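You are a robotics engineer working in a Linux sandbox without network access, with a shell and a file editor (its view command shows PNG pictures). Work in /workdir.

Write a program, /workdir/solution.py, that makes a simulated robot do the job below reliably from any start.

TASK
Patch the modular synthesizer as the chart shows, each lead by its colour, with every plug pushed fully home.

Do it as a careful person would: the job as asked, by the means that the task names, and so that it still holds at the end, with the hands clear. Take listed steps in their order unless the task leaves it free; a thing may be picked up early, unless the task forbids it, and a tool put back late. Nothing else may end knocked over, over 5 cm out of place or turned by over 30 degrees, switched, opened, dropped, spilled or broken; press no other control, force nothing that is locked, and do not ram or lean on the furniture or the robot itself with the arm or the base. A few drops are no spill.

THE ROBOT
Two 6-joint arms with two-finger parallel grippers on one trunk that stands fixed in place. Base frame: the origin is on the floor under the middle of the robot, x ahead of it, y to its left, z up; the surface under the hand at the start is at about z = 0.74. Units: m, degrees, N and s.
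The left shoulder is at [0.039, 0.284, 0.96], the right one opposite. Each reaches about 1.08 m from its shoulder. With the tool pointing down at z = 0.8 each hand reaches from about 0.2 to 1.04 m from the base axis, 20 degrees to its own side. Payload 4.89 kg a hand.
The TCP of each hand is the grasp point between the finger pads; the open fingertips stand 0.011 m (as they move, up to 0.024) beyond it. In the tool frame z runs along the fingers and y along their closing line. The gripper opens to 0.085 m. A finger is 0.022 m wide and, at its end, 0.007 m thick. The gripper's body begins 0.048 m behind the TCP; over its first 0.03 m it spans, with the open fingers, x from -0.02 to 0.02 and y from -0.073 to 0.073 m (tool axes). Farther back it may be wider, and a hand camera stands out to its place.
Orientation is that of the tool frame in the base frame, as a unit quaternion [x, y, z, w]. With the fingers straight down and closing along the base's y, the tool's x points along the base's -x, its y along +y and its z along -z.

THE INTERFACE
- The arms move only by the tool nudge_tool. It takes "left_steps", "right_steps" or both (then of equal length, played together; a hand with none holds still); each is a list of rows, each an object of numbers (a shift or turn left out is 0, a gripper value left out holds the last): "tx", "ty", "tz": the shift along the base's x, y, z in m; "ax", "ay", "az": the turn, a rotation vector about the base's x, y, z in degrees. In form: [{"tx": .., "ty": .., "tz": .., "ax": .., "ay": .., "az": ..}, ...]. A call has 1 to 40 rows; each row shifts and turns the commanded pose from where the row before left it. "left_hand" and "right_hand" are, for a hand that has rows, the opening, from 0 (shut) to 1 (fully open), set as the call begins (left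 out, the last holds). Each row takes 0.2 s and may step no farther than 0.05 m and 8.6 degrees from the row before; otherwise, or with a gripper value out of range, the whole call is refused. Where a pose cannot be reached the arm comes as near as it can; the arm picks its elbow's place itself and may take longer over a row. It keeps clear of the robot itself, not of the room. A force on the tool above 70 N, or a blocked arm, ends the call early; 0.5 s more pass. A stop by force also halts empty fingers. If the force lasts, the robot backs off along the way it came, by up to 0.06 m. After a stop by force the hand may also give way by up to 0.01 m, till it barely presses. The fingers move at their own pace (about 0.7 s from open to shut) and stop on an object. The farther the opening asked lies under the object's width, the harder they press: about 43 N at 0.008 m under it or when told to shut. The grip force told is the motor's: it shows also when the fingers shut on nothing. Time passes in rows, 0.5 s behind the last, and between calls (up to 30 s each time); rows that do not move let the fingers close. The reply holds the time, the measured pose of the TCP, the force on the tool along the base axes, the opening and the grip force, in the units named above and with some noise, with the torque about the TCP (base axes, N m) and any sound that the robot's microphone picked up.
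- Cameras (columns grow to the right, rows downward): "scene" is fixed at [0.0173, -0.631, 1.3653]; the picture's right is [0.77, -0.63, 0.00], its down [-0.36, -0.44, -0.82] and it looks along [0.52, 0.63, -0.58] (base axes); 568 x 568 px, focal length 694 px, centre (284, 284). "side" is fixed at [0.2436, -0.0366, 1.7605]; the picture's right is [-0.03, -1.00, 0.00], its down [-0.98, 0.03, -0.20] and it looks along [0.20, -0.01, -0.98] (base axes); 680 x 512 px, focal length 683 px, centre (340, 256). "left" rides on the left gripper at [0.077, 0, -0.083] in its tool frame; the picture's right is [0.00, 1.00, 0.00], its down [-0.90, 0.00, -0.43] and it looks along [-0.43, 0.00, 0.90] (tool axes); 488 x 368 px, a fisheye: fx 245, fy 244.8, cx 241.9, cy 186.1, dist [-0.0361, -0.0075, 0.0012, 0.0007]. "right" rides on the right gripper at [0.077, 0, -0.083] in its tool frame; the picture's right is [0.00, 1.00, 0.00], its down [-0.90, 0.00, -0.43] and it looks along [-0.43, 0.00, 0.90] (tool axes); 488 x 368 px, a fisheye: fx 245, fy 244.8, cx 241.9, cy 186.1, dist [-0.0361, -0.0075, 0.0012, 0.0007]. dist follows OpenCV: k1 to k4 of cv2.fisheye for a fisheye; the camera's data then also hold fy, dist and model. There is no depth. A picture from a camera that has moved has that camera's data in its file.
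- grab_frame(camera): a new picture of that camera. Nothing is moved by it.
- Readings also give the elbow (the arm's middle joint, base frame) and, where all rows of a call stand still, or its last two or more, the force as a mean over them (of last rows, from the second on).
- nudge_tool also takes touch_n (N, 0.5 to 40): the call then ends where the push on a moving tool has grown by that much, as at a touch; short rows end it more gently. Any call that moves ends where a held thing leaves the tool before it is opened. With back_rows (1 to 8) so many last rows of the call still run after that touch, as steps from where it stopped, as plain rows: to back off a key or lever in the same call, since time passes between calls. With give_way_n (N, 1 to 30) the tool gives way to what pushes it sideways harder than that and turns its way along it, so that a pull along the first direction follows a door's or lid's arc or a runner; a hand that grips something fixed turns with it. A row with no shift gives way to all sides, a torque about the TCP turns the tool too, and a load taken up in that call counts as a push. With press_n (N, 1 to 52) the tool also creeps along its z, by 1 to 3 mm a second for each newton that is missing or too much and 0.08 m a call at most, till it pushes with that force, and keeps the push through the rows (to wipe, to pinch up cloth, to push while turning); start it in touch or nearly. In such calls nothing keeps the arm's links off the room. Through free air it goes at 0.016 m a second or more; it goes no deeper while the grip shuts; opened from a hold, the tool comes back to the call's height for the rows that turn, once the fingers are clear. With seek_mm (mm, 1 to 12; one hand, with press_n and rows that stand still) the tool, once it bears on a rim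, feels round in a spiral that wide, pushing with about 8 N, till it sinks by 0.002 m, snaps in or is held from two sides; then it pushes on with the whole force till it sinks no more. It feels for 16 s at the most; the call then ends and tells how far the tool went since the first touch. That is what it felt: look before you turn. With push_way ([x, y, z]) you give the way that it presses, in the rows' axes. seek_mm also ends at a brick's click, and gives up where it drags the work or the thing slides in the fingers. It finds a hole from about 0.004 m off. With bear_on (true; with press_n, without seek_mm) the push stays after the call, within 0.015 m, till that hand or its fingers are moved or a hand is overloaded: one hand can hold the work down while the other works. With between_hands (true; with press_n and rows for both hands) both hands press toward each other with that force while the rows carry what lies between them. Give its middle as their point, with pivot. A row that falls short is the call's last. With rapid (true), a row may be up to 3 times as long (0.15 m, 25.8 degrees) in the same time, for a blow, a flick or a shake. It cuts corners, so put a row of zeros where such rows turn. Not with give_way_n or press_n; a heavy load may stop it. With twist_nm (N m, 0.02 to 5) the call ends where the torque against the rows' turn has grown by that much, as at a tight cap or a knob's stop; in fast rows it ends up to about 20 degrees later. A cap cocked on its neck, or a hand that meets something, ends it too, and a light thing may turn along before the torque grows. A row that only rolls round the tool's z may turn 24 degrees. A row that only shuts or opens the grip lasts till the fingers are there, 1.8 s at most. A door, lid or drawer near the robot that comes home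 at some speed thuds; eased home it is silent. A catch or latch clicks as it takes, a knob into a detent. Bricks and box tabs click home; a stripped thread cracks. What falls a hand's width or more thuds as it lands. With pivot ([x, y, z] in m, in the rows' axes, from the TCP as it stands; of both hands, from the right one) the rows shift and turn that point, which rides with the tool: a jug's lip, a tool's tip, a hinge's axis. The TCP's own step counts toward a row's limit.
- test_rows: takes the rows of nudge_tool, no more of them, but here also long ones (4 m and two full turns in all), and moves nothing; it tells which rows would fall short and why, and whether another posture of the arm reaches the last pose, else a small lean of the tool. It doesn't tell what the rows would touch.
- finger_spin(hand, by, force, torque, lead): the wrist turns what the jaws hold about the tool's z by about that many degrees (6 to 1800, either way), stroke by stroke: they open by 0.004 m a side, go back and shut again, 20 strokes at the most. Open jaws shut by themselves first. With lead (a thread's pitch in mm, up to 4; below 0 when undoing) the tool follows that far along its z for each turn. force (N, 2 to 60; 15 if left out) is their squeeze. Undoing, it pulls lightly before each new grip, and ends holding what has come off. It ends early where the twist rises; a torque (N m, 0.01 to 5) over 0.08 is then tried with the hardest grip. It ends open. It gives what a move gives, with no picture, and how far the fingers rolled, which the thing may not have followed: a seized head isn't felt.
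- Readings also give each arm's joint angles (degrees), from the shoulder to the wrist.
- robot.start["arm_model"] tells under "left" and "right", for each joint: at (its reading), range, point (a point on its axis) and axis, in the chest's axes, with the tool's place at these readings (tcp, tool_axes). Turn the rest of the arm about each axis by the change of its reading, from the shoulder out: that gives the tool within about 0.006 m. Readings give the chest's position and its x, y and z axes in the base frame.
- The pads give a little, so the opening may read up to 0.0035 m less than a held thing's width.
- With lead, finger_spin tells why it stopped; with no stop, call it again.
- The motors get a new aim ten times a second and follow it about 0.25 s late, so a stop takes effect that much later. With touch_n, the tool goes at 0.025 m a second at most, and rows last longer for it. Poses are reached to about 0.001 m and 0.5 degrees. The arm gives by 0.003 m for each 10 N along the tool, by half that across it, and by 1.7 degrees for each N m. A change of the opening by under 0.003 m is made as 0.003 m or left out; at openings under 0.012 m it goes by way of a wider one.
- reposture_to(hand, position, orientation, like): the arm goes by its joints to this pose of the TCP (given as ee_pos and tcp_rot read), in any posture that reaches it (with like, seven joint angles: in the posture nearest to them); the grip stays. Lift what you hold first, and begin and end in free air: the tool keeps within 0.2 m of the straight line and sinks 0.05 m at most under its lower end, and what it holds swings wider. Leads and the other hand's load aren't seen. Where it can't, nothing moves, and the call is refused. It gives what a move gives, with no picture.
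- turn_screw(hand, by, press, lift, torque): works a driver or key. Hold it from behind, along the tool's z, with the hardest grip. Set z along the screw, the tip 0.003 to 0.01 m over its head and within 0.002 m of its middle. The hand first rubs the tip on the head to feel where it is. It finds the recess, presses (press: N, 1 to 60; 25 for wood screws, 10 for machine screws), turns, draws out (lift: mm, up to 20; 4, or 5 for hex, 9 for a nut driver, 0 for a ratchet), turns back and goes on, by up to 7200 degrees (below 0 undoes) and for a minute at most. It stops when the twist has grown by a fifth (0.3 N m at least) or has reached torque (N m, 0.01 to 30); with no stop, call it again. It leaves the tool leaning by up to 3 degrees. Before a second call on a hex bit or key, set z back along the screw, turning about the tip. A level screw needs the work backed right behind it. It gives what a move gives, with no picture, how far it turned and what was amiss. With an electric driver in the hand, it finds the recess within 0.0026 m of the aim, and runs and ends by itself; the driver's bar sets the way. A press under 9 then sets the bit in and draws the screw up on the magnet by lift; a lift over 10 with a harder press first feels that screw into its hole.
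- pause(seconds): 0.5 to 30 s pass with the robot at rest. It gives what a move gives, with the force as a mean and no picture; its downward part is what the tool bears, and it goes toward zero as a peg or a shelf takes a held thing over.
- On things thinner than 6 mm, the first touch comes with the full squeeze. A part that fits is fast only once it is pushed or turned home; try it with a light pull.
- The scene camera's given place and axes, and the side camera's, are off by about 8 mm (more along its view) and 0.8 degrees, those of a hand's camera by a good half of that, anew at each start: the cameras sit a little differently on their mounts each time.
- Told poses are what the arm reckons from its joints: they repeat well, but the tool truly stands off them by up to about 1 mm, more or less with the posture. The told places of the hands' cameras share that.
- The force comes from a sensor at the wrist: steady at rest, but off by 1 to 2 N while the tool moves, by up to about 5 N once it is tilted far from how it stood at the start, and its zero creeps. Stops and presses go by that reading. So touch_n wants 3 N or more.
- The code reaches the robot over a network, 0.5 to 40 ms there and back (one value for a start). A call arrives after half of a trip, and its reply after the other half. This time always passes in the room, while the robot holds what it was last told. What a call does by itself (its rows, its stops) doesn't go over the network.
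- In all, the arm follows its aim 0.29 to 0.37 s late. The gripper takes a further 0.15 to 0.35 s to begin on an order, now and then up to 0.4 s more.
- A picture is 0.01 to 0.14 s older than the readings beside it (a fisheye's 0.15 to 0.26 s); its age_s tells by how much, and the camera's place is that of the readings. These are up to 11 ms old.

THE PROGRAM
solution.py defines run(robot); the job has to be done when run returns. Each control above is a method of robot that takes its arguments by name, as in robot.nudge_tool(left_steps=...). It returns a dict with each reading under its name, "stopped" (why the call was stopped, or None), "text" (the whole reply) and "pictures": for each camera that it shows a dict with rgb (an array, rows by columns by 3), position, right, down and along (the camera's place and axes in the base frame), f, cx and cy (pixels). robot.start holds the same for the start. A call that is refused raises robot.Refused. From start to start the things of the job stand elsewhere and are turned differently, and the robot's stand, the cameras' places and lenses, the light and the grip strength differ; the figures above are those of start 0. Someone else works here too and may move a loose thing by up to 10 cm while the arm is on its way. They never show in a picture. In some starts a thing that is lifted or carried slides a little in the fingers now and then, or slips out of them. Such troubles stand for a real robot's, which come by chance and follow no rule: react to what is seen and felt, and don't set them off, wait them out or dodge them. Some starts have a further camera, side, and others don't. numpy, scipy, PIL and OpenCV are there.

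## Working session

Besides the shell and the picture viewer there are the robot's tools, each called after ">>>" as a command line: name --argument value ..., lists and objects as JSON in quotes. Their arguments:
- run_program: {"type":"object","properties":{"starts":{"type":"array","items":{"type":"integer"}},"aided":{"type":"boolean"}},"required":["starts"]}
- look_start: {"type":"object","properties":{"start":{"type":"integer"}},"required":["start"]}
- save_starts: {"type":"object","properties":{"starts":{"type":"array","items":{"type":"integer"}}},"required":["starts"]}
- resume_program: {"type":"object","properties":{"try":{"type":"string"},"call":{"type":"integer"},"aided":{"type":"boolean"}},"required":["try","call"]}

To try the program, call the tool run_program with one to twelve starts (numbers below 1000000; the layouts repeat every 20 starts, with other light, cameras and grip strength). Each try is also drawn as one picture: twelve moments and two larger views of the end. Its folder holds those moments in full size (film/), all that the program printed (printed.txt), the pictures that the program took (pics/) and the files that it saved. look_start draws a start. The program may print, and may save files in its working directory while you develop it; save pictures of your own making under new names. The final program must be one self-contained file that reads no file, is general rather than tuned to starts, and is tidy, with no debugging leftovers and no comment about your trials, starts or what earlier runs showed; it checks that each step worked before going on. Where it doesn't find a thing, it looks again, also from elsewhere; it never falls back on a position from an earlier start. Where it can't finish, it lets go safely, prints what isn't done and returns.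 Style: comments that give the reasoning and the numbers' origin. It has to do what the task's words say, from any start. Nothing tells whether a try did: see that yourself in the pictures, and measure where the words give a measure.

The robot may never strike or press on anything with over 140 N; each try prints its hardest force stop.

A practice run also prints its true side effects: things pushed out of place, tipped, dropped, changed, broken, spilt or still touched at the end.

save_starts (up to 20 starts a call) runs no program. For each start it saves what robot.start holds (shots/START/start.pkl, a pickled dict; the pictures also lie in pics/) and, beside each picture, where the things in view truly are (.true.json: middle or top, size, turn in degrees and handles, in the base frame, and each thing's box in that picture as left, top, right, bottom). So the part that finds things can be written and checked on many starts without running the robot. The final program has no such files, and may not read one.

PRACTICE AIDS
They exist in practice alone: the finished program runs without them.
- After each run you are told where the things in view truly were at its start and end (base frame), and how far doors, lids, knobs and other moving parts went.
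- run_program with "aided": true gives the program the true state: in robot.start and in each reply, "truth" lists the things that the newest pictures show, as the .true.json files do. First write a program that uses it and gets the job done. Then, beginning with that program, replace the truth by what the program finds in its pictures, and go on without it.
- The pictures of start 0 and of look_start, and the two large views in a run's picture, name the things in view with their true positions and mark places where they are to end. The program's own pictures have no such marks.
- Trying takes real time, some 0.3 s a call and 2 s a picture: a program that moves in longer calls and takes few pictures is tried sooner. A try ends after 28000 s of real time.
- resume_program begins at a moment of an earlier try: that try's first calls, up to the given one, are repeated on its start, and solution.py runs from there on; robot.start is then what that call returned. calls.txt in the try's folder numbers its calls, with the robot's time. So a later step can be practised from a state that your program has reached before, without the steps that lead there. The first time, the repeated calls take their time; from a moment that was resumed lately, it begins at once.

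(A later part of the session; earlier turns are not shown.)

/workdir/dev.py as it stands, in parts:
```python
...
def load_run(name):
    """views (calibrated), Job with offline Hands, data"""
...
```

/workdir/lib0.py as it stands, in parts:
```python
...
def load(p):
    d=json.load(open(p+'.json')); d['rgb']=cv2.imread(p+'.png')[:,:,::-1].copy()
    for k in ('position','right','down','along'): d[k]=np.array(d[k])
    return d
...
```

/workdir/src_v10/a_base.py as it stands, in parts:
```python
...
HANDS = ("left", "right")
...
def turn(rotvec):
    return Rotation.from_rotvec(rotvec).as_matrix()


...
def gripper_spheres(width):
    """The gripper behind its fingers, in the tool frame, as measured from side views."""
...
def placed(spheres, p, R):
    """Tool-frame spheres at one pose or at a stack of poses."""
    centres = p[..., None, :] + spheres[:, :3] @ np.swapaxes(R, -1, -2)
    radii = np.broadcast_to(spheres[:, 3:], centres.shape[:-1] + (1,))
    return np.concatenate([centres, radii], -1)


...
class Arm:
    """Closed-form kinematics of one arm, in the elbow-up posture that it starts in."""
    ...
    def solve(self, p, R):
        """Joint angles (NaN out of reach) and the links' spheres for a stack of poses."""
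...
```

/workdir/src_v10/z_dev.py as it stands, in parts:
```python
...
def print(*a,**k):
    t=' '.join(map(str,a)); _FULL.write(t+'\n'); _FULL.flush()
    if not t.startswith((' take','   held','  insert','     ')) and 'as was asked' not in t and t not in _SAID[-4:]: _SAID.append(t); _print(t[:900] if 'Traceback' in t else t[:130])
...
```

```bash
cd /workdir; cat dev.py; cat src/z_dev.py; cat t12.py; cat x3.py; ls runs | tail -40
```

```text
import pickle, glob, time, os, json
SRC=sorted(f for f in glob.glob('/workdir/src/*.py') if not os.path.basename(f).startswith(('dev','z_')))
exec(compile(''.join(open(f).read() for f in SRC),'src','exec'))
def angle_between(a,b): return np.degrees(np.arccos(np.clip(unit(a)@unit(b),-1,1)))
np.set_printoptions(precision=4,suppress=True,linewidth=160)
def load_views(path,lenses=None):
    log=pickle.load(open(path,'rb')); lenses=lenses or {}
    vs=[]
    for e in log:
        L=lenses.setdefault(e['hand'],None) or Lens(e['picture']); lenses[e['hand']]=L
        v=View(e['hand'],e['picture'],L,e['grippers'],e['links']); v.truth=e.get('truth'); vs.append(v)
    return vs,lenses
def save(name,ims,cols):
    ims=[np.clip(i,0,255).astype(np.uint8) for i in ims]; ims=[i if i.ndim==3 else np.dstack([i]*3) for i in ims]
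    H=max(i.shape[0] for i in ims); W=max(i.shape[1] for i in ims); rows=(len(ims)+cols-1)//cols
    M=np.zeros((rows*H,cols*W,3),np.uint8)
    for k,i in enumerate(ims): M[k//cols*H:k//cols*H+i.shape[0],k%cols*W:k%cols*W+i.shape[1]]=i
    cv2.imwrite(name,M[:,:,::-1])
def load_run(name):
    """views (calibrated), Job with offline Hands, data"""
    d=pickle.load(open(f'/workdir/runs/{name}/views.pkl','rb')); s=int(name.split('start')[1])%20
    class R: start=pickle.load(open(f'/workdir/shots/{s}/start.pkl','rb'))
    job=Job(R); job.synth,job.chart=d['synth'],d['chart']; lenses={}
    class LV(list):
        def __getitem__(self,k):
            if isinstance(k,slice): return [self[i] for i in range(*k.indices(len(self)))]
            e=list.__getitem__(self,k)
            if isinstance(e,dict):
                pic=dict(e['picture']); pic['rgb']=cv2.imdecode(pic['rgb'],1)
                if e['hand'] not in lenses:
                    L=lenses[e['hand']]=Lens(pic); L.mount,L.gain=d['lenses'][e['hand']]
                v=View(e['hand'],pic,lenses[e['hand']],e['grippers'],e['links']); v.truth=e['truth']; v.call=e['call']; v.index=k%len(self)
                v.held={h:Plug(*x) for h,x in e['held'].items()}
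                self[k]=v; return v
            return e
    job.calls=d.get('calls')
    return LV(d['log']),job
def put(job,view):
    for h,g in view.grippers.items():
        job.hands.reading[h+'_width']=g[2]; job.hands.reading[h+'_ee_pos']=g[0]; job.hands.reading[h+'_tcp_rot']=Rotation.from_matrix(g[1]).as_quat()
    job.hands.held=dict(view.held)
def show(views,cols=4,scale=0.75,plugs=(),name='/workdir/v/a.png',crop=None):
    ims=[]
    for v in views:
        im=np.clip(v.rgb*125,0,255).astype(np.uint8); off=np.zeros(2)
        if crop is not None:
            c=np.round(v.pixel(np.array(crop[0]))); im=cv2.getRectSubPix(im,(crop[1],)*2,tuple(map(float,c))); off=c-(crop[1]-1)/2
        im=cv2.resize(im,None,fx=scale,fy=scale,interpolation=cv2.INTER_AREA if scale<1 else cv2.INTER_CUBIC)
        for q in plugs:
            ac,al,b=picture_axes(v,q.face,q.back)
            for P in [q.tip,q.face]+[q.face+s*q.back+k*r*ac for s,r in OUTLINE for k in (-1,1)]:
                cv2.circle(im,tuple(int(round(x)) for x in (v.pixel(P)-off+0.5)*scale-0.5),1,(0,255,255),-1)
        cv2.putText(im,'%d%s'%(v.index,v.hand[0]),(4,16),0,0.5,(255,255,0),1); ims.append(im)
    save(name,ims,cols)
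def why(H,hand,pose,width):
    p,R=pose; j,l=H.arms[hand].solve(p[None],R[None])
    g=placed(gripper_spheres(width),p,R); t=placed(finger_points(width),p,R)
    a,b,c=H.room_for(g),H.room_for(np.nan_to_num(l[0])),H.room_for(t)
    print('joints',j[0].round(),'gripper %.4f #%d'%(a.min(),a.argmin()),g[a.argmin()],'links %.4f #%d'%(b.min(),b.argmin()),'tips %.4f'%c.min(),'all',H.margins({hand:(p[None],R[None])},width))
def err(plug,colour,view):
    c=plug.face+0.0105*plug.back
    T=[t for t in view.truth if t['name']==colour+' plug']
    if not T: return 'no truth'
    t=min(T,key=lambda t:np.linalg.norm(c-t['centre']))
    return 'err %s tilt %.0f/%s'%(((c-t['centre'])*1000).round(1),angle_between(plug.back,UP),t['tilt'])
def plot3(layers,centre,half=0.25,px=420,name='/workdir/v/a.png'):
    """layers: [(spheres (n,4), rgb)]; three orthographic views"""
    ims=[]; k=px/(2*half)
    for i,j in ((0,1),(0,2),(1,2)):
        im=np.full((px,px,3),255,np.uint8)
        for S,col in layers:
            for s in S: cv2.circle(im,(int((s[i]-centre[i]+half)*k),int((half-s[j]+centre[j])*k)),max(int(s[3]*k),1),col,1)
        cv2.putText(im,'xyz'[i]+'-'+'xyz'[j],(4,16),0,0.5,(0,0,0),1); ims.append(im)
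    save(name,ims,3)
def hand_spheres(view,hand):
    p,R,w=view.grippers[hand]; return np.concatenate([placed(gripper_spheres(w),p,R),placed(finger_points(w),p,R)])
def put_call(job,n):
    r=job.calls[n][2]; job.hands.reading=dict(job.hands.reading,**r)


# ---- development wrapper (never part of the final program)
def angle_between(a,b): return np.degrees(np.arccos(np.clip(unit(a)@unit(b),-1,1)))
_SAID=[]; _print=print; _FULL=open('log.txt','w')
def print(*a,**k):
    t=' '.join(map(str,a)); _FULL.write(t+'\n'); _FULL.flush()
    if not t.startswith((' take','   held','  insert','     ')) and 'as was asked' not in t and t not in _SAID[-4:]: _SAID.append(t); _print(t[:900] if 'Traceback' in t else t[:130])
import pickle as _pickle, time as _time, traceback as _tb
_LOG=[]; _CALLS=[None]; _LAST=[None]; _TRUTH=[None]
_look=Hands.look
TESTS_COUNT=1
class _Spy:
    def __init__(s,robot): s._r=robot; s.n=0; s.tests=0
    def __getattr__(s,k):
        v=getattr(s._r,k)
        if not callable(v) or k=='Refused': return v
        def f(*a,**kw):
            r=v(*a,**kw)
            if k=='test_rows':
                s.tests+=1; s.n+=TESTS_COUNT
                if TESTS_COUNT: _CALLS.append((k,kw,r))
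                return r
            s.n+=1
            _CALLS.append((k,kw,{x:y for x,y in r.items() if x not in('pictures','truth')}))
            if k=='grab_frame': s.last=r; _TRUTH[0]=r.get('truth')
            elif r.get('stopped'): print('   [call %d stopped: %s]'%(s.n,r['stopped'].split(';')[0].replace('stopped in ','').replace('the force on the tool changed by as much','touch')))
            if k!='grab_frame':
                h=[l for l in r['text'].split('\n') if l.startswith('heard')]
                if h and 'snap' not in h[0]: print('   [call %d %s]'%(s.n,h))
            return r
        return f
def _look2(self,hand):
    v=_look(self,hand); _LAST[0]=v; v.index=len(_LOG); v.truth=_TRUTH[0]
    pic=dict(self.robot.last['pictures'][hand]); pic['rgb']=cv2.imencode('.png',pic['rgb'])[1]
    _LOG.append(dict(hand=hand,picture=pic,grippers=v.grippers,links=v.links,truth=_TRUTH[0],call=self.robot.n,held=dict((h,(q.face,q.back)) for h,q in self.held.items())))
    return v
Hands.look=_look2
def _err(plug,colour,view):
    if not getattr(view,'truth',None): return ''
    c=plug.face+0.0105*plug.back
    T=[t for t in view.truth if t['name']==colour+' plug']
    if not T: return 'no truth'
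    t=min(T,key=lambda t:np.linalg.norm(c-t['centre']))
    return 'err %s tilt %.0f/%s'%(((c-t['centre'])*1000).round(1),angle_between(plug.back,UP),t['tilt'])
def _wrap(cls,name,before=None,after=None):
    f=getattr(cls,name) if cls else globals()[name]
    def g(*a,**k):
        if before: before(*a,**k)
        r=f(*a,**k)
        if after: after(r,*a,**k)
        return r
    if cls: setattr(cls,name,g)
    else: globals()[name]=g
_wrap(Job,'take',before=lambda s,hand,colour,plug,options,*a: print(' take c%d v%d'%(s.hands.robot.n,len(_LOG)),colour,hand,plug.face.round(3),'%.2f'%plug.score,_err(plug,colour,_LAST[0]),len(options) and 'cost %.2f slant %.0f skew %.0f'%(options[0][0],slant_of(options[0][3]),angle_between(options[0][1][1]@options[0][3].back,plug.back))))
_wrap(None,'find_held',after=lambda r,views,colour,hand,own: print('   held v%d'%views[0].index,hand[0],(r.face*1000).round(1),'slant %.0f lat %.0f s %.2f'%(slant_of(r),np.degrees(r.back[1]),r.score),_err(r.carried(*views[-1].grippers[hand][:2]),colour,views[-1])))
_OLD=[None]
_wrap(Job,'track_synth',before=lambda s,views,*a:_OLD.__setitem__(0,s.synth),after=lambda r,s,views,*a: (s.synth is _OLD[0] or (abs(s.synth-_OLD[0])>[.003,.003,1]).any()) and print('   MOVED' if s.synth is not _OLD[0] else '   LOST','v%d'%views[0].index,((s.synth-_OLD[0])*[1000,1000,1]).round(1)))
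_wrap(Job,'press',after=lambda r,s,hand,jack,rest: print('     %.1f mm'%(1000*(s.jack_top(jack)[2]-s.hands.held[hand].carried(*s.hands.pose(hand)).tip[2])),r))
_wrap(Job,'draw_aside',after=lambda r,s,hand,start: print('   ASIDE',(s.hands.pose(hand)[0]-start).round(2),s.hands.force(hand)))
_wrap(Job,'draw_up',after=lambda r,s,hand,rest,limit: print('     up' if r else '   CAUGHT','c%d'%s.hands.robot.n,s.hands.pose(hand)[0].round(2),(s.hands.force(hand)-rest).round(1)))
_wrap(None,'standing_proud',after=lambda r,views,colour,top: (print('     proud',colour,r),r>0.003 and print('   PROUD',colour,r,'v%d'%views[0].index)))
_wrap(Job,'insert',before=lambda s,hand,colour,jack: print('  insert c%d'%s.hands.robot.n,hand,jack,'yaw %.0f'%np.degrees(np.arctan2(-s.hands.pose(hand)[1][0,1],s.hands.pose(hand)[1][1,1]))))
_wrap(None,'lead_on_top',after=lambda r,views,plug,*a: r and print('   ONTOP v%d'%views[0].index,r,'over',plug.face.round(3)))
_wrap(None,'has_cord',after=lambda r,views,colour,plug: r or print('   NOCORD v%d'%views[0].index,colour,plug.face.round(3)))
_wrap(Job,'lay_out',after=lambda r,s,hand: print('   LAID c%d'%s.hands.robot.n,r,s.hands.pose(hand)[0].round(2),s.hands.pose(hand)[1][:,2].round(1)))
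_JOB=[]; _PATCH=[None]
_wrap(None,'read_chart',after=lambda r,*a:_PATCH.__setitem__(0,r))
def _arr(r,s,hand,goal):
    if not r:
        p,R=s.pose(hand); print('   [c%d short'%s.robot.n,[l[:200] for l in s.reading['text'].split('\n') if 'reach' in l],hand,'goal',goal[0].round(3),'z',goal[1][:,2].round(2),'off',((p-goal[0])*1000).round(),'%.1f deg'%np.degrees(Rotation.from_matrix(R@goal[1].T).magnitude()),'J',np.round(s.reading[hand+'_joint angles']),']')
_wrap(Hands,'arrived',after=_arr)
_wrap(Job,'__init__',after=lambda r,s,*a:_JOB.append(s))
_SNAPS=[]
def _snap(s,*a):
    H=s.hands
    _SNAPS.append((H.robot.n,dict(job={k:__import__('copy').deepcopy(v.__dict__ if k=='lettering' else v) for k,v in s.__dict__.items() if k!='hands'},held={h:(q.face,q.back) for h,q in H.held.items()},heights=((H.room.distance<0).sum(-1)*CELL-0.005).astype(np.float16),vacancy=H.room.vacancy.astype(np.float16))))
_wrap(Job,'advance',before=_snap)
_run=run
class _Stop(BaseException): pass
def _stop(): raise _Stop
def run(robot):
    t0=_time.process_time(); spy=_Spy(robot)
    if '_RESUME' in globals(): _resume(spy)
    try: _run(spy)
    except _Stop: pass
    except Exception: print('Traceback',_tb.format_exc()[-400:])
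    j=_JOB[-1]
    _T=[(t['centre'][0],t['centre'][1],t['yaw']) for e in _LOG for t in e['truth'] or [] if 'synth' in t['name']]
    if _T and _T[0]!=_T[-1]: print('synth moved',(np.subtract(_T[-1],_T[0])*[1000,1000,1]).round())
    _Z=[t['centre'][2] for e in _LOG[-6:] for t in e['truth'] or [] if t['name'].endswith('plug')]
    if _Z: print('plug z',min(_Z),max(_Z))
    print('seated',len(j.seated),'pecks',sum(1 for l in open('log.txt') if l.endswith(('mm False\n','mm True\n'))),'takes',sum(1 for l in open('log.txt') if l.startswith(' take')))
    print('calls',spy.n,'cpu %.0f'%(_time.process_time()-t0))
    _pickle.dump(dict(snaps=_SNAPS,start={k:(v if k!='pictures' else {h:dict(v[h],rgb=v[h]['rgb'].shape) for h in HANDS}) for k,v in spy.start.items()},patch=_PATCH[0],calls=_CALLS,log=_LOG,lenses={h:(L.mount,L.gain) for h,L in j.hands.lenses.items()},synth=j.synth,chart=j.chart),open('views.pkl','wb'))

def _resume(spy):
    import base64,zlib
    d=_pickle.loads(zlib.decompress(base64.b64decode(_RESUME)))
    st=dict(d['start']); st['pictures']={h:dict(p,rgb=np.zeros(p['rgb'],np.uint8)) for h,p in st['pictures'].items()}
    st.update({k:v for k,v in spy._r.start.items() if k!='pictures'}); spy.start=st; spy.n=d['call']; _CALLS.extend([None]*d['call']); _PATCH[0]=d['patch']
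    def set_up(s,attempt):
        H=s.hands; s.__dict__.update(d['snap']['job']); H.held={h:Plug(*x) for h,x in d['snap']['held'].items()}
        L=Lettering.__new__(Lettering); L.__dict__.update(s.lettering); s.lettering=L
        for h in HANDS: H.lenses[h].mount,H.lenses[h].gain=d['lenses'][h]
        r=H.room=Room.__new__(Room); r.synth=s.synth; r.rear=to_base(s.chart,[[CHART_DEPTH,k*CHART_HALF_WIDTH,0] for k in (1,-1)])[:,0].max(); r.heights=d['snap']['heights'].astype(float); r.vacancy=d['snap'].get('vacancy',0*r.heights).astype(float)
        r.distance=(ndimage.distance_transform_edt(np.arange(GRID_SHAPE[2])*CELL>r.heights[...,None])-0.5)*CELL
        s.mind_plugs(); return d['patch']
    Job.set_up=set_up
from dev import *
vs,job=load_run('047_start5019'); H=job.hands
def body(h):
    p,R=H.pose(h); j,l=H.arms[h].solve(p[None],R[None]); return j[0],l[0],placed(gripper_spheres(H.width(h)),p,R)
for n in (703,705,707,709,711):
    put_call(job,n); j,l,g=body('left'); _,l2,g2=body('right')
    def near(a,b):
        d=np.linalg.norm(a[:,None,:3]-b[None,:,:3],axis=-1)-a[:,None,3]-b[None,:,3]; i=np.unravel_index(d.argmin(),d.shape); return '%.3f %s'%(d.min(),tuple(map(int,i)))
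    print(n,j.round(),'grip-fore',near(g,l[6:14]),'grip-cuff',near(g,l[14:18]),'grip-upper',near(g,l[:6]),'L-R',near(np.r_[l,g],np.r_[l2,g2]),'moment',H.reading['left_moment'],'F tool',(np.array(H.reading['left_contact_force'])@H.pose('left')[1]).round())
put_call(job,703); p,R=H.pose('left')
for k,row in enumerate(job.calls[705][1]['left_steps'][:10]):
    p=p+[row.get(a,0) for a in('tx','ty','tz')]; R=turn(np.radians([row.get(a,0) for a in('ax','ay','az')]))@R
    j,l=H.arms['left'].solve(p[None],R[None]); g=placed(gripper_spheres(0.085),p,R)
    print(k+1,p.round(3),j[0].round(),near(g,l[0,6:14]),near(np.r_[l[0],g],np.r_[l2,g2]))
print(H.arms['left'].limits.T, H.arms['left'].link,H.arms['left'].tool,H.arms['left'].offset)
print(job.calls[705][2]['text'][:300])

_PLAN={}; _COL=[None]; _RNG=[None]
def _plan(r,s,robot):
    rng=_RNG[0]=np.random.default_rng(int(robot.start['pictures']['left']['rgb'].sum()))
    for c,k in zip(rng.permutation(list(LEAD_COLOURS)),['lead','synth','synth2','steep','steep']): _PLAN[str(c)]=k
    print('PLAN',_PLAN)
_wrap(Job,'__init__',after=_plan)
_wrap(Job,'advance',before=lambda s,colour,*a:_COL.__setitem__(0,colour))
def _due(kind):
    if _PLAN.get(_COL[0])!=kind: return False
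    del _PLAN[_COL[0]]; print('   FAULT',kind,_COL[0]); return True
_take0=Job.take
def _take(s,hand,colour,plug,options,*a):
    if plug.middle[2]<0.8 and _due('lead'):
        d=_RNG[0].uniform(0.03,0.08)*heading(_RNG[0].uniform(-40,40)+(-90 if plug.middle[1]>0 else 90))*0.5
        plug=Plug(plug.face+d,plug.back,plug.score); options=grasps(s.hands,hand,plug,-UP,NARROW)
    return _take0(s,hand,colour,plug,options,*a)
Job.take=_take
_hover0=Job.hover
def _hover(s,hand,jack,attempt):
    if len(s.hands.held)==2 and _due('synth'):
        s.synth=s.hands.room.synth=s.synth+np.append(_RNG[0].uniform(0.06,0.1)*heading(_RNG[0].uniform(90,270))[:2],_RNG[0].uniform(-12,12)); s.mind_plugs()
    _hover0(s,hand,jack,attempt)
Job.hover=_hover
_pick0=Job.pick
def _pick(s,*a):
    if _due('synth2'): s.synth=s.hands.room.synth=s.synth+np.append(0.1*heading(_RNG[0].uniform(0,360))[:2],_RNG[0].uniform(-15,15)); s.mind_plugs()
    _pick0(s,*a)
Job.pick=_pick
_th0=Job.take_hanging; _fit0=fit_to_insert; _pip0=plug_in_pads; _STEEP=set()
def _th(s,hand,colour,attempt):
    global plug_in_pads
    if _due('steep'): plug_in_pads=lambda slant,depth:_pip0(61 if slant in(45,53) else slant,depth); _STEEP.add(colour)
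    try: return _th0(s,hand,colour,attempt)
    finally: plug_in_pads=_pip0
Job.take_hanging=_th
fit_to_insert=lambda plug,leeway:_fit0(plug,8 if _COL[0] in _STEEP else leeway)
041_start726
042_start31
042_start362
042_start605
042_start726
042_start970
043_start1086
043_start31
043_start605
043_start726
044_start2010
044_start2031
044_start2052
044_start2073
044_start2094
044_start2115
044_start2136
044_start2157
044_start2178
044_start2199
045_start3000
045_start3021
045_start3042
045_start3063
045_start3084
045_start3105
045_start3126
045_start3147
045_start3168
045_start3189
046_start4002
046_start4007
046_start4013
046_start4015
046_start4018
046_start4024
047_start5001
047_start5008
047_start5010
047_start5019
```

```bash
cd /workdir; cat tr.py; python3 tr.py 047_start5019 left 690 720
```

```text
"""tr.py RUN HAND A B: trace calls"""
import sys,pickle,numpy as np
np.set_printoptions(precision=4,suppress=True,linewidth=200)
d=pickle.load(open(f'/workdir/runs/{sys.argv[1]}/views.pkl','rb')); h=sys.argv[2]
cmd=np.array(d['start'][h+'_ee_pos'])
for n,c in enumerate(d['calls']):
    if not c or c[0]!='nudge_tool': continue
    k,kw,r=c; rows=kw.get(h+'_steps',[])
    dv=np.array([[x.get(a,0) for a in('tx','ty','tz')] for x in rows]).sum(0) if rows else np.zeros(3); cmd=cmd+dv
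    if int(sys.argv[3])<=n<=int(sys.argv[4]):
        print(n,len(rows),{a:round(b,2) for a,b in kw.items() if 'steps' not in a},'d',(dv*1000).round(1),'pos',np.array(r[h+'_ee_pos']),'F',r[h+'_contact_force'],'w',r[h+'_width'],(r['stopped'] or '')[11:60],[l for l in r['text'].split('\n') if l.startswith('heard')] or '')
690 5 {} d [ 0.  0. -2.] pos [0.4506 0.1214 0.8251] F [0.6, 3.9, 4.2] w 0.0115  
691 5 {} d [ 0.  0. -2.] pos [0.4507 0.1212 0.8243] F [0.5, 3.7, 7.4] w 0.0115  
692 5 {} d [ 0.  0. -2.] pos [0.4506 0.1214 0.823 ] F [0.5, 3.7, 11.5] w 0.0115  
693 5 {} d [ 0.  0. -2.] pos [0.4508 0.1215 0.8191] F [1.0, 3.9, 5.3] w 0.0115  ['heard: snap']
694 5 {} d [ 0.  0. -2.] pos [0.4507 0.1215 0.819 ] F [0.5, 3.6, 11.2] w 0.0115  
695 5 {} d [ 0.  0. -2.] pos [0.4505 0.1215 0.8189] F [0.3, 3.9, 16.6] w 0.0115  
696 5 {} d [ 0.  0. -2.] pos [0.4505 0.1215 0.8188] F [-1.6, 3.5, 22.2] w 0.0115  
697 5 {} d [0.  0.  5.7] pos [0.4509 0.1216 0.819 ] F [1.1, 4.0, 5.3] w 0.0115  
698 3 {} d [0.  0.  1.1] pos [0.451  0.1216 0.819 ] F [0.5, 3.8, 1.9] w 0.0115  
699 6 {'left_hand': 0.35} d [0. 0. 0.] pos [0.4511 0.1213 0.8179] F [0.5, 3.1, -1.3] w 0.0297  
700 7 {} d [-49.8 -21.5  25.7] pos [0.4012 0.0999 0.8438] F [0.6, 3.5, -1.8] w 0.0297  
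702 7 {} d [-74.7 -32.2  38.5] pos [0.3263 0.0681 0.8827] F [0.8, 3.0, -2.0] w 0.0297  
703 6 {'left_hand': 0.0} d [0. 0. 0.] pos [0.3263 0.068  0.8827] F [0.6, 3.3, -2.0] w 0.0  
705 24 {'left_hand': 1.0} d [ 93.7 532.  197.3] pos [0.4011 0.0708 0.9472] F [129.8, -38.5, -96.4] w 0.0504 row 6 (left hand): the force on the tool passed i 
707 30 {'left_hand': 1.0} d [ 68.9 569.2 182.8] pos [0.3253 0.1013 0.8708] F [95.1, -15.0, -114.4] w 0.0465 row 2 (left hand): the force on the tool passed i 
709 26 {'left_hand': 1.0} d [ 44.7 458.7 239.2] pos [0.3404 0.0947 0.8608] F [102.8, -36.8, -4.9] w 0.0329 row 2 (left hand): the force on the tool passed i 
711 28 {'left_hand': 1.0} d [ 79.6 505.3 219.2] pos [0.3638 0.0924 0.8323] F [18.7, 9.9, -19.0] w 0.0297 row 3 (left hand): the force on the tool passed i 
713 27 {'left_hand': 1.0} d [106.2 547.6 297.7] pos [0.4697 0.6391 1.1275] F [0.1, -0.2, 0.2] w 0.0851  
715 0 {'right_hand': 1.0} d [0. 0. 0.] pos [0.4697 0.6391 1.1274] F [0.2, 0.3, -0.2] w 0.0851  
719 14 {'left_hand': 1.0} d [  60.3 -319.1  -27.4] pos [0.5305 0.3198 1.1001] F [-0.3, -0.4, 0.7] w 0.0851  
```

```bash
cd /workdir; python3 t12.py; cat > t18.py <<'E'
from dev import *
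import sys
def near(a,b):
    d=np.linalg.norm(a[...,:,None,:3]-b[...,None,:,:3],axis=-1)-a[...,:,None,3]-b[...,None,:,3]; return d.min((-1,-2))
rows=[]
for run in sorted(glob.glob('runs/04[4567]_*')):
    name=os.path.basename(run)
    vs,job=load_run(name); H=job.hands
    d=pickle.load(open(run+'/views.pkl','rb'))
    st=d['start']; chest=np.array(st['chest position']); arms={h:Arm(st['arm_model'][h],chest) for h in HANDS}
    cur=dict(st); worst=(9,); mt=0; dev=0
    for n,c in enumerate(d['calls']):
        if not c or c[0]!='nudge_tool': continue
        k,kw,r=c
        for h in HANDS:
            if h+'_steps' not in kw: continue
            p=np.array(cur[h+'_ee_pos']); R=Rotation.from_quat(cur[h+'_tcp_rot']).as_matrix(); P=[];A=[]
            for row in kw[h+'_steps']:
                p=p+[row.get(a,0) for a in('tx','ty','tz')]; R=turn(np.radians([row.get(a,0) for a in('ax','ay','az')]))@R; P.append(p);A.append(R)
            P,A=np.array(P),np.array(A); j,l=arms[h].solve(P,A); w=max(cur[h+'_width'],r[h+'_width']); w=min(w,0.085)
            g=near(placed(gripper_spheres(w),P,A)[:,np.r_[0:3,9:28]],l[:,6:14])
            i=np.nanargmin(g)
            rows.append((name,n,h,g[i],j[i],np.nanmax(j[:,4]),np.nanmin(j[:,4]),np.nanmax(np.abs(j[:,3])),np.nanmax(j[:,2]),w))
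        cur.update(r)
    R=[x for x in rows if x[0]==name]; w=min(R,key=lambda x:x[3])
    print(name,'gap %.3f c%d %s'%(w[3],w[1],w[2]),w[4].round(),'w %.3f'%w[9],'tilt %.0f..%.0f pitch %.0f bend %.0f'%(min(x[6] for x in R),max(x[5] for x in R),max(x[7] for x in R),max(x[8] for x in R)))
pickle.dump(rows,open('v/rows.pkl','wb'))
E
python3 t18.py
```

```text
703 [ 64.  26. 134. 165. 155.  84.] grip-fore 0.018 (16, 7) grip-cuff 0.010 (8, 3) grip-upper 0.270 (8, 2) L-R 0.151 (33, 40) moment [0.06, -0.25, -0.29] F tool [1. 3. 3.]
705 [ 58.  28. 125. 151. 172. 103.] grip-fore -0.009 (16, 7) grip-cuff -0.010 (16, 0) grip-upper 0.310 (8, 3) L-R 0.058 (47, 40) moment [-1.82, -9.07, 3.07] F tool [100. -85. 102.]
707 [ 65.  38. 136. 173. 172. 101.] grip-fore -0.010 (16, 7) grip-cuff -0.011 (16, 0) grip-upper 0.251 (8, 2) L-R 0.175 (45, 40) moment [-2.18, -10.45, -0.69] F tool [110. -36.  95.]
709 [ 63.  42. 134. 182. 172.  95.] grip-fore -0.010 (16, 7) grip-cuff -0.014 (16, 0) grip-upper 0.249 (8, 3) L-R 0.170 (47, 40) moment [0.86, -0.07, 0.67] F tool [ 10. -77.  77.]
711 [ 60.  49. 131. 201. 167.  55.] grip-fore -0.005 (16, 7) grip-cuff -0.011 (16, 0) grip-upper 0.229 (8, 3) L-R 0.169 (33, 40) moment [0.1, -1.4, -1.48] F tool [14. -2. 25.]
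1 [0.326 0.068 0.922] [ 64.  19. 133. 158. 155.  84.] 0.002 (16, 7) 0.117 (44, 40)
2 [0.326 0.068 0.962] [ 64.  13. 131. 150. 155.  84.] 0.002 (16, 7) 0.097 (44, 40)
3 [0.326 0.068 1.001] [ 64.   8. 129. 143. 155.  84.] 0.002 (16, 7) 0.086 (44, 40)
4 [0.326 0.068 1.041] [ 64.   3. 127. 135. 155.  84.] 0.002 (16, 7) 0.089 (44, 40)
5 [0.326 0.068 1.08 ] [ 64.  -1. 124. 128. 155.  84.] 0.002 (16, 7) 0.105 (44, 40)
6 [0.332 0.101 1.08 ] [ 60.  -6. 130. 143. 150.  63.] -0.000 (16, 7) 0.116 (44, 40)
7 [0.338 0.134 1.08 ] [ 54. -12. 136. 153. 143.  46.] 0.011 (16, 7) 0.134 (44, 40)
8 [0.344 0.168 1.08 ] [ 47. -19. 140. 158. 135.  30.] 0.030 (16, 7) 0.158 (44, 40)
9 [0.35  0.201 1.08 ] [ 37. -27. 144. 157. 124.  15.] 0.054 (5, 7) 0.186 (44, 40)
10 [0.356 0.234 1.08 ] [ 25. -36. 145. 153. 112.  -1.] 0.065 (6, 7) 0.217 (44, 40)
[[-170.  -95.    2.  -66. -170. -175.]
 [ 170.  112.  164.  273.  170.  175.]] 0.09997982284773117 0.24201000378205412 -0.13395208999999997
t: 1055.2
left_ee_pos: [0.4011, 0.0708, 0.9472]
left_tcp_rot: [-0.273, 0.704, 0.125, 0.644]
left_contact_force: [129.8, -38.5, -96.4]
left_moment: [-1.82, -9.07, 3.07]
left_width: 0.0504
left_finger_force: 0.0
left_joint angles: [58.6, 27.2, 0.0, 125.3, 147.7, 172.2, 105.3]
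left_elbow: [0.156, 0.249
044_start2010 gap 0.058 c772 left [ 53.  17. 102. 136. 121.  58.] w 0.085 tilt 40..123 pitch 241 bend 159
044_start2031 gap 0.020 c733 right [ 67.  -3. 126. 158. 143.  50.] w 0.045 tilt 16..143 pitch 235 bend 158
044_start2052 gap 0.058 c783 left [ 50.  12. 108. 137. 121.  59.] w 0.085 tilt 31..123 pitch 232 bend 158
044_start2073 gap 0.011 c486 left [ 49.  23. 124. 121. 128. -52.] w 0.030 tilt 33..128 pitch 245 bend 159
044_start2094 gap 0.048 c530 left [ 45.  26.  55.  38. 105. -16.] w 0.012 tilt 44..122 pitch 232 bend 156
044_start2115 gap 0.011 c493 left [ 30.  18. 101. 102. 131. -63.] w 0.030 tilt 44..133 pitch 226 bend 159
044_start2136 gap 0.009 c488 left [ 52.  13. 107. 100. 131. -61.] w 0.030 tilt 41..131 pitch 238 bend 159
044_start2157 gap 0.043 c713 right [ 63.  12. 133. 187. 127.  34.] w 0.085 tilt 36..127 pitch 248 bend 159
044_start2178 gap 0.047 c193 right [ 60.   4. 137. 179. 125.  36.] w 0.085 tilt 26..128 pitch 240 bend 159
044_start2199 gap 0.029 c562 left [ 47.   5.  84.  53. 119. -34.] w 0.012 tilt 22..127 pitch 242 bend 159
045_start3000 gap 0.048 c702 right [-39.  21. 107. 103. 111. -42.] w 0.030 tilt 9..126 pitch 227 bend 157
045_start3021 gap 0.054 c534 left [ 46.  12.  75.  44. 106. -17.] w 0.012 tilt 39..124 pitch 234 bend 158
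045_start3042 gap 0.031 c378 right [ -1.  -3.  92.  51. 117. -30.] w 0.012 tilt 41..136 pitch 229 bend 158
045_start3063 gap 0.027 c562 left [ 52.   8.  81.  54. 120. -36.] w 0.012 tilt 11..124 pitch 234 bend 158
045_start3084 gap 0.055 c557 left [ 42.  22.  61.  40. 103. -14.] w 0.012 tilt 38..123 pitch 235 bend 158
045_start3105 gap 0.035 c508 left [ 52.   5.  83.  50. 115. -28.] w 0.012 tilt 32..125 pitch 247 bend 159
045_start3126 gap 0.009 c735 left [ 43.  29. 116. 126. 132. -62.] w 0.012 tilt 14..145 pitch 245 bend 157
045_start3147 gap 0.036 c380 right [ 10.   9.  78.  48. 114. -25.] w 0.012 tilt 44..123 pitch 223 bend 157
045_start3168 gap 0.058 c814 left [ 41.  18. 112. 143. 123.  66.] w 0.085 tilt 34..124 pitch 233 bend 157
045_start3189 gap 0.044 c516 left [ 47.  27.  55.  39. 107. -18.] w 0.012 tilt 45..123 pitch 228 bend 157
046_start4002 gap 0.031 c438 right [ -2.  -3.  92.  51. 117. -30.] w 0.012 tilt 28..132 pitch 224 bend 157
046_start4007 gap 0.058 c934 left [ 45.  15. 104. 137. 121.  58.] w 0.085 tilt 22..123 pitch 233 bend 157
046_start4013 gap 0.010 c642 left [ 49.  -1. 101.  74. 128. -52.] w 0.012 tilt 20..130 pitch 236 bend 158
046_start4015 gap 0.011 c520 left [ 30.  18. 102. 103. 131. -63.] w 0.030 tilt 31..142 pitch 221 bend 157
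046_start4018 gap 0.035 c711 right [ 68.   9. 130. 173. 130.  44.] w 0.085 tilt 15..130 pitch 244 bend 159
046_start4024 gap 0.055 c683 left [ 42.  22.  62.  40. 103. -14.] w 0.012 tilt 8..125 pitch 233 bend 156
047_start5001 gap 0.023 c958 right [ 68.  33. 110. 171. 144.  58.] w 0.029 tilt 14..144 pitch 253 bend 159
047_start5008 gap 0.058 c375 right [ 47.  24. 103. 141. 122.  64.] w 0.085 tilt 17..124 pitch 260 bend 159
047_start5010 gap 0.051 c692 right [-40.  18.  80.  74. 109. -42.] w 0.030 tilt 25..124 pitch 250 bend 158
047_start5019 gap -0.013 c713 left [ 59.  37. 134. 189. 159.  56.] w 0.085 tilt 17..165 pitch 227 bend 158
```

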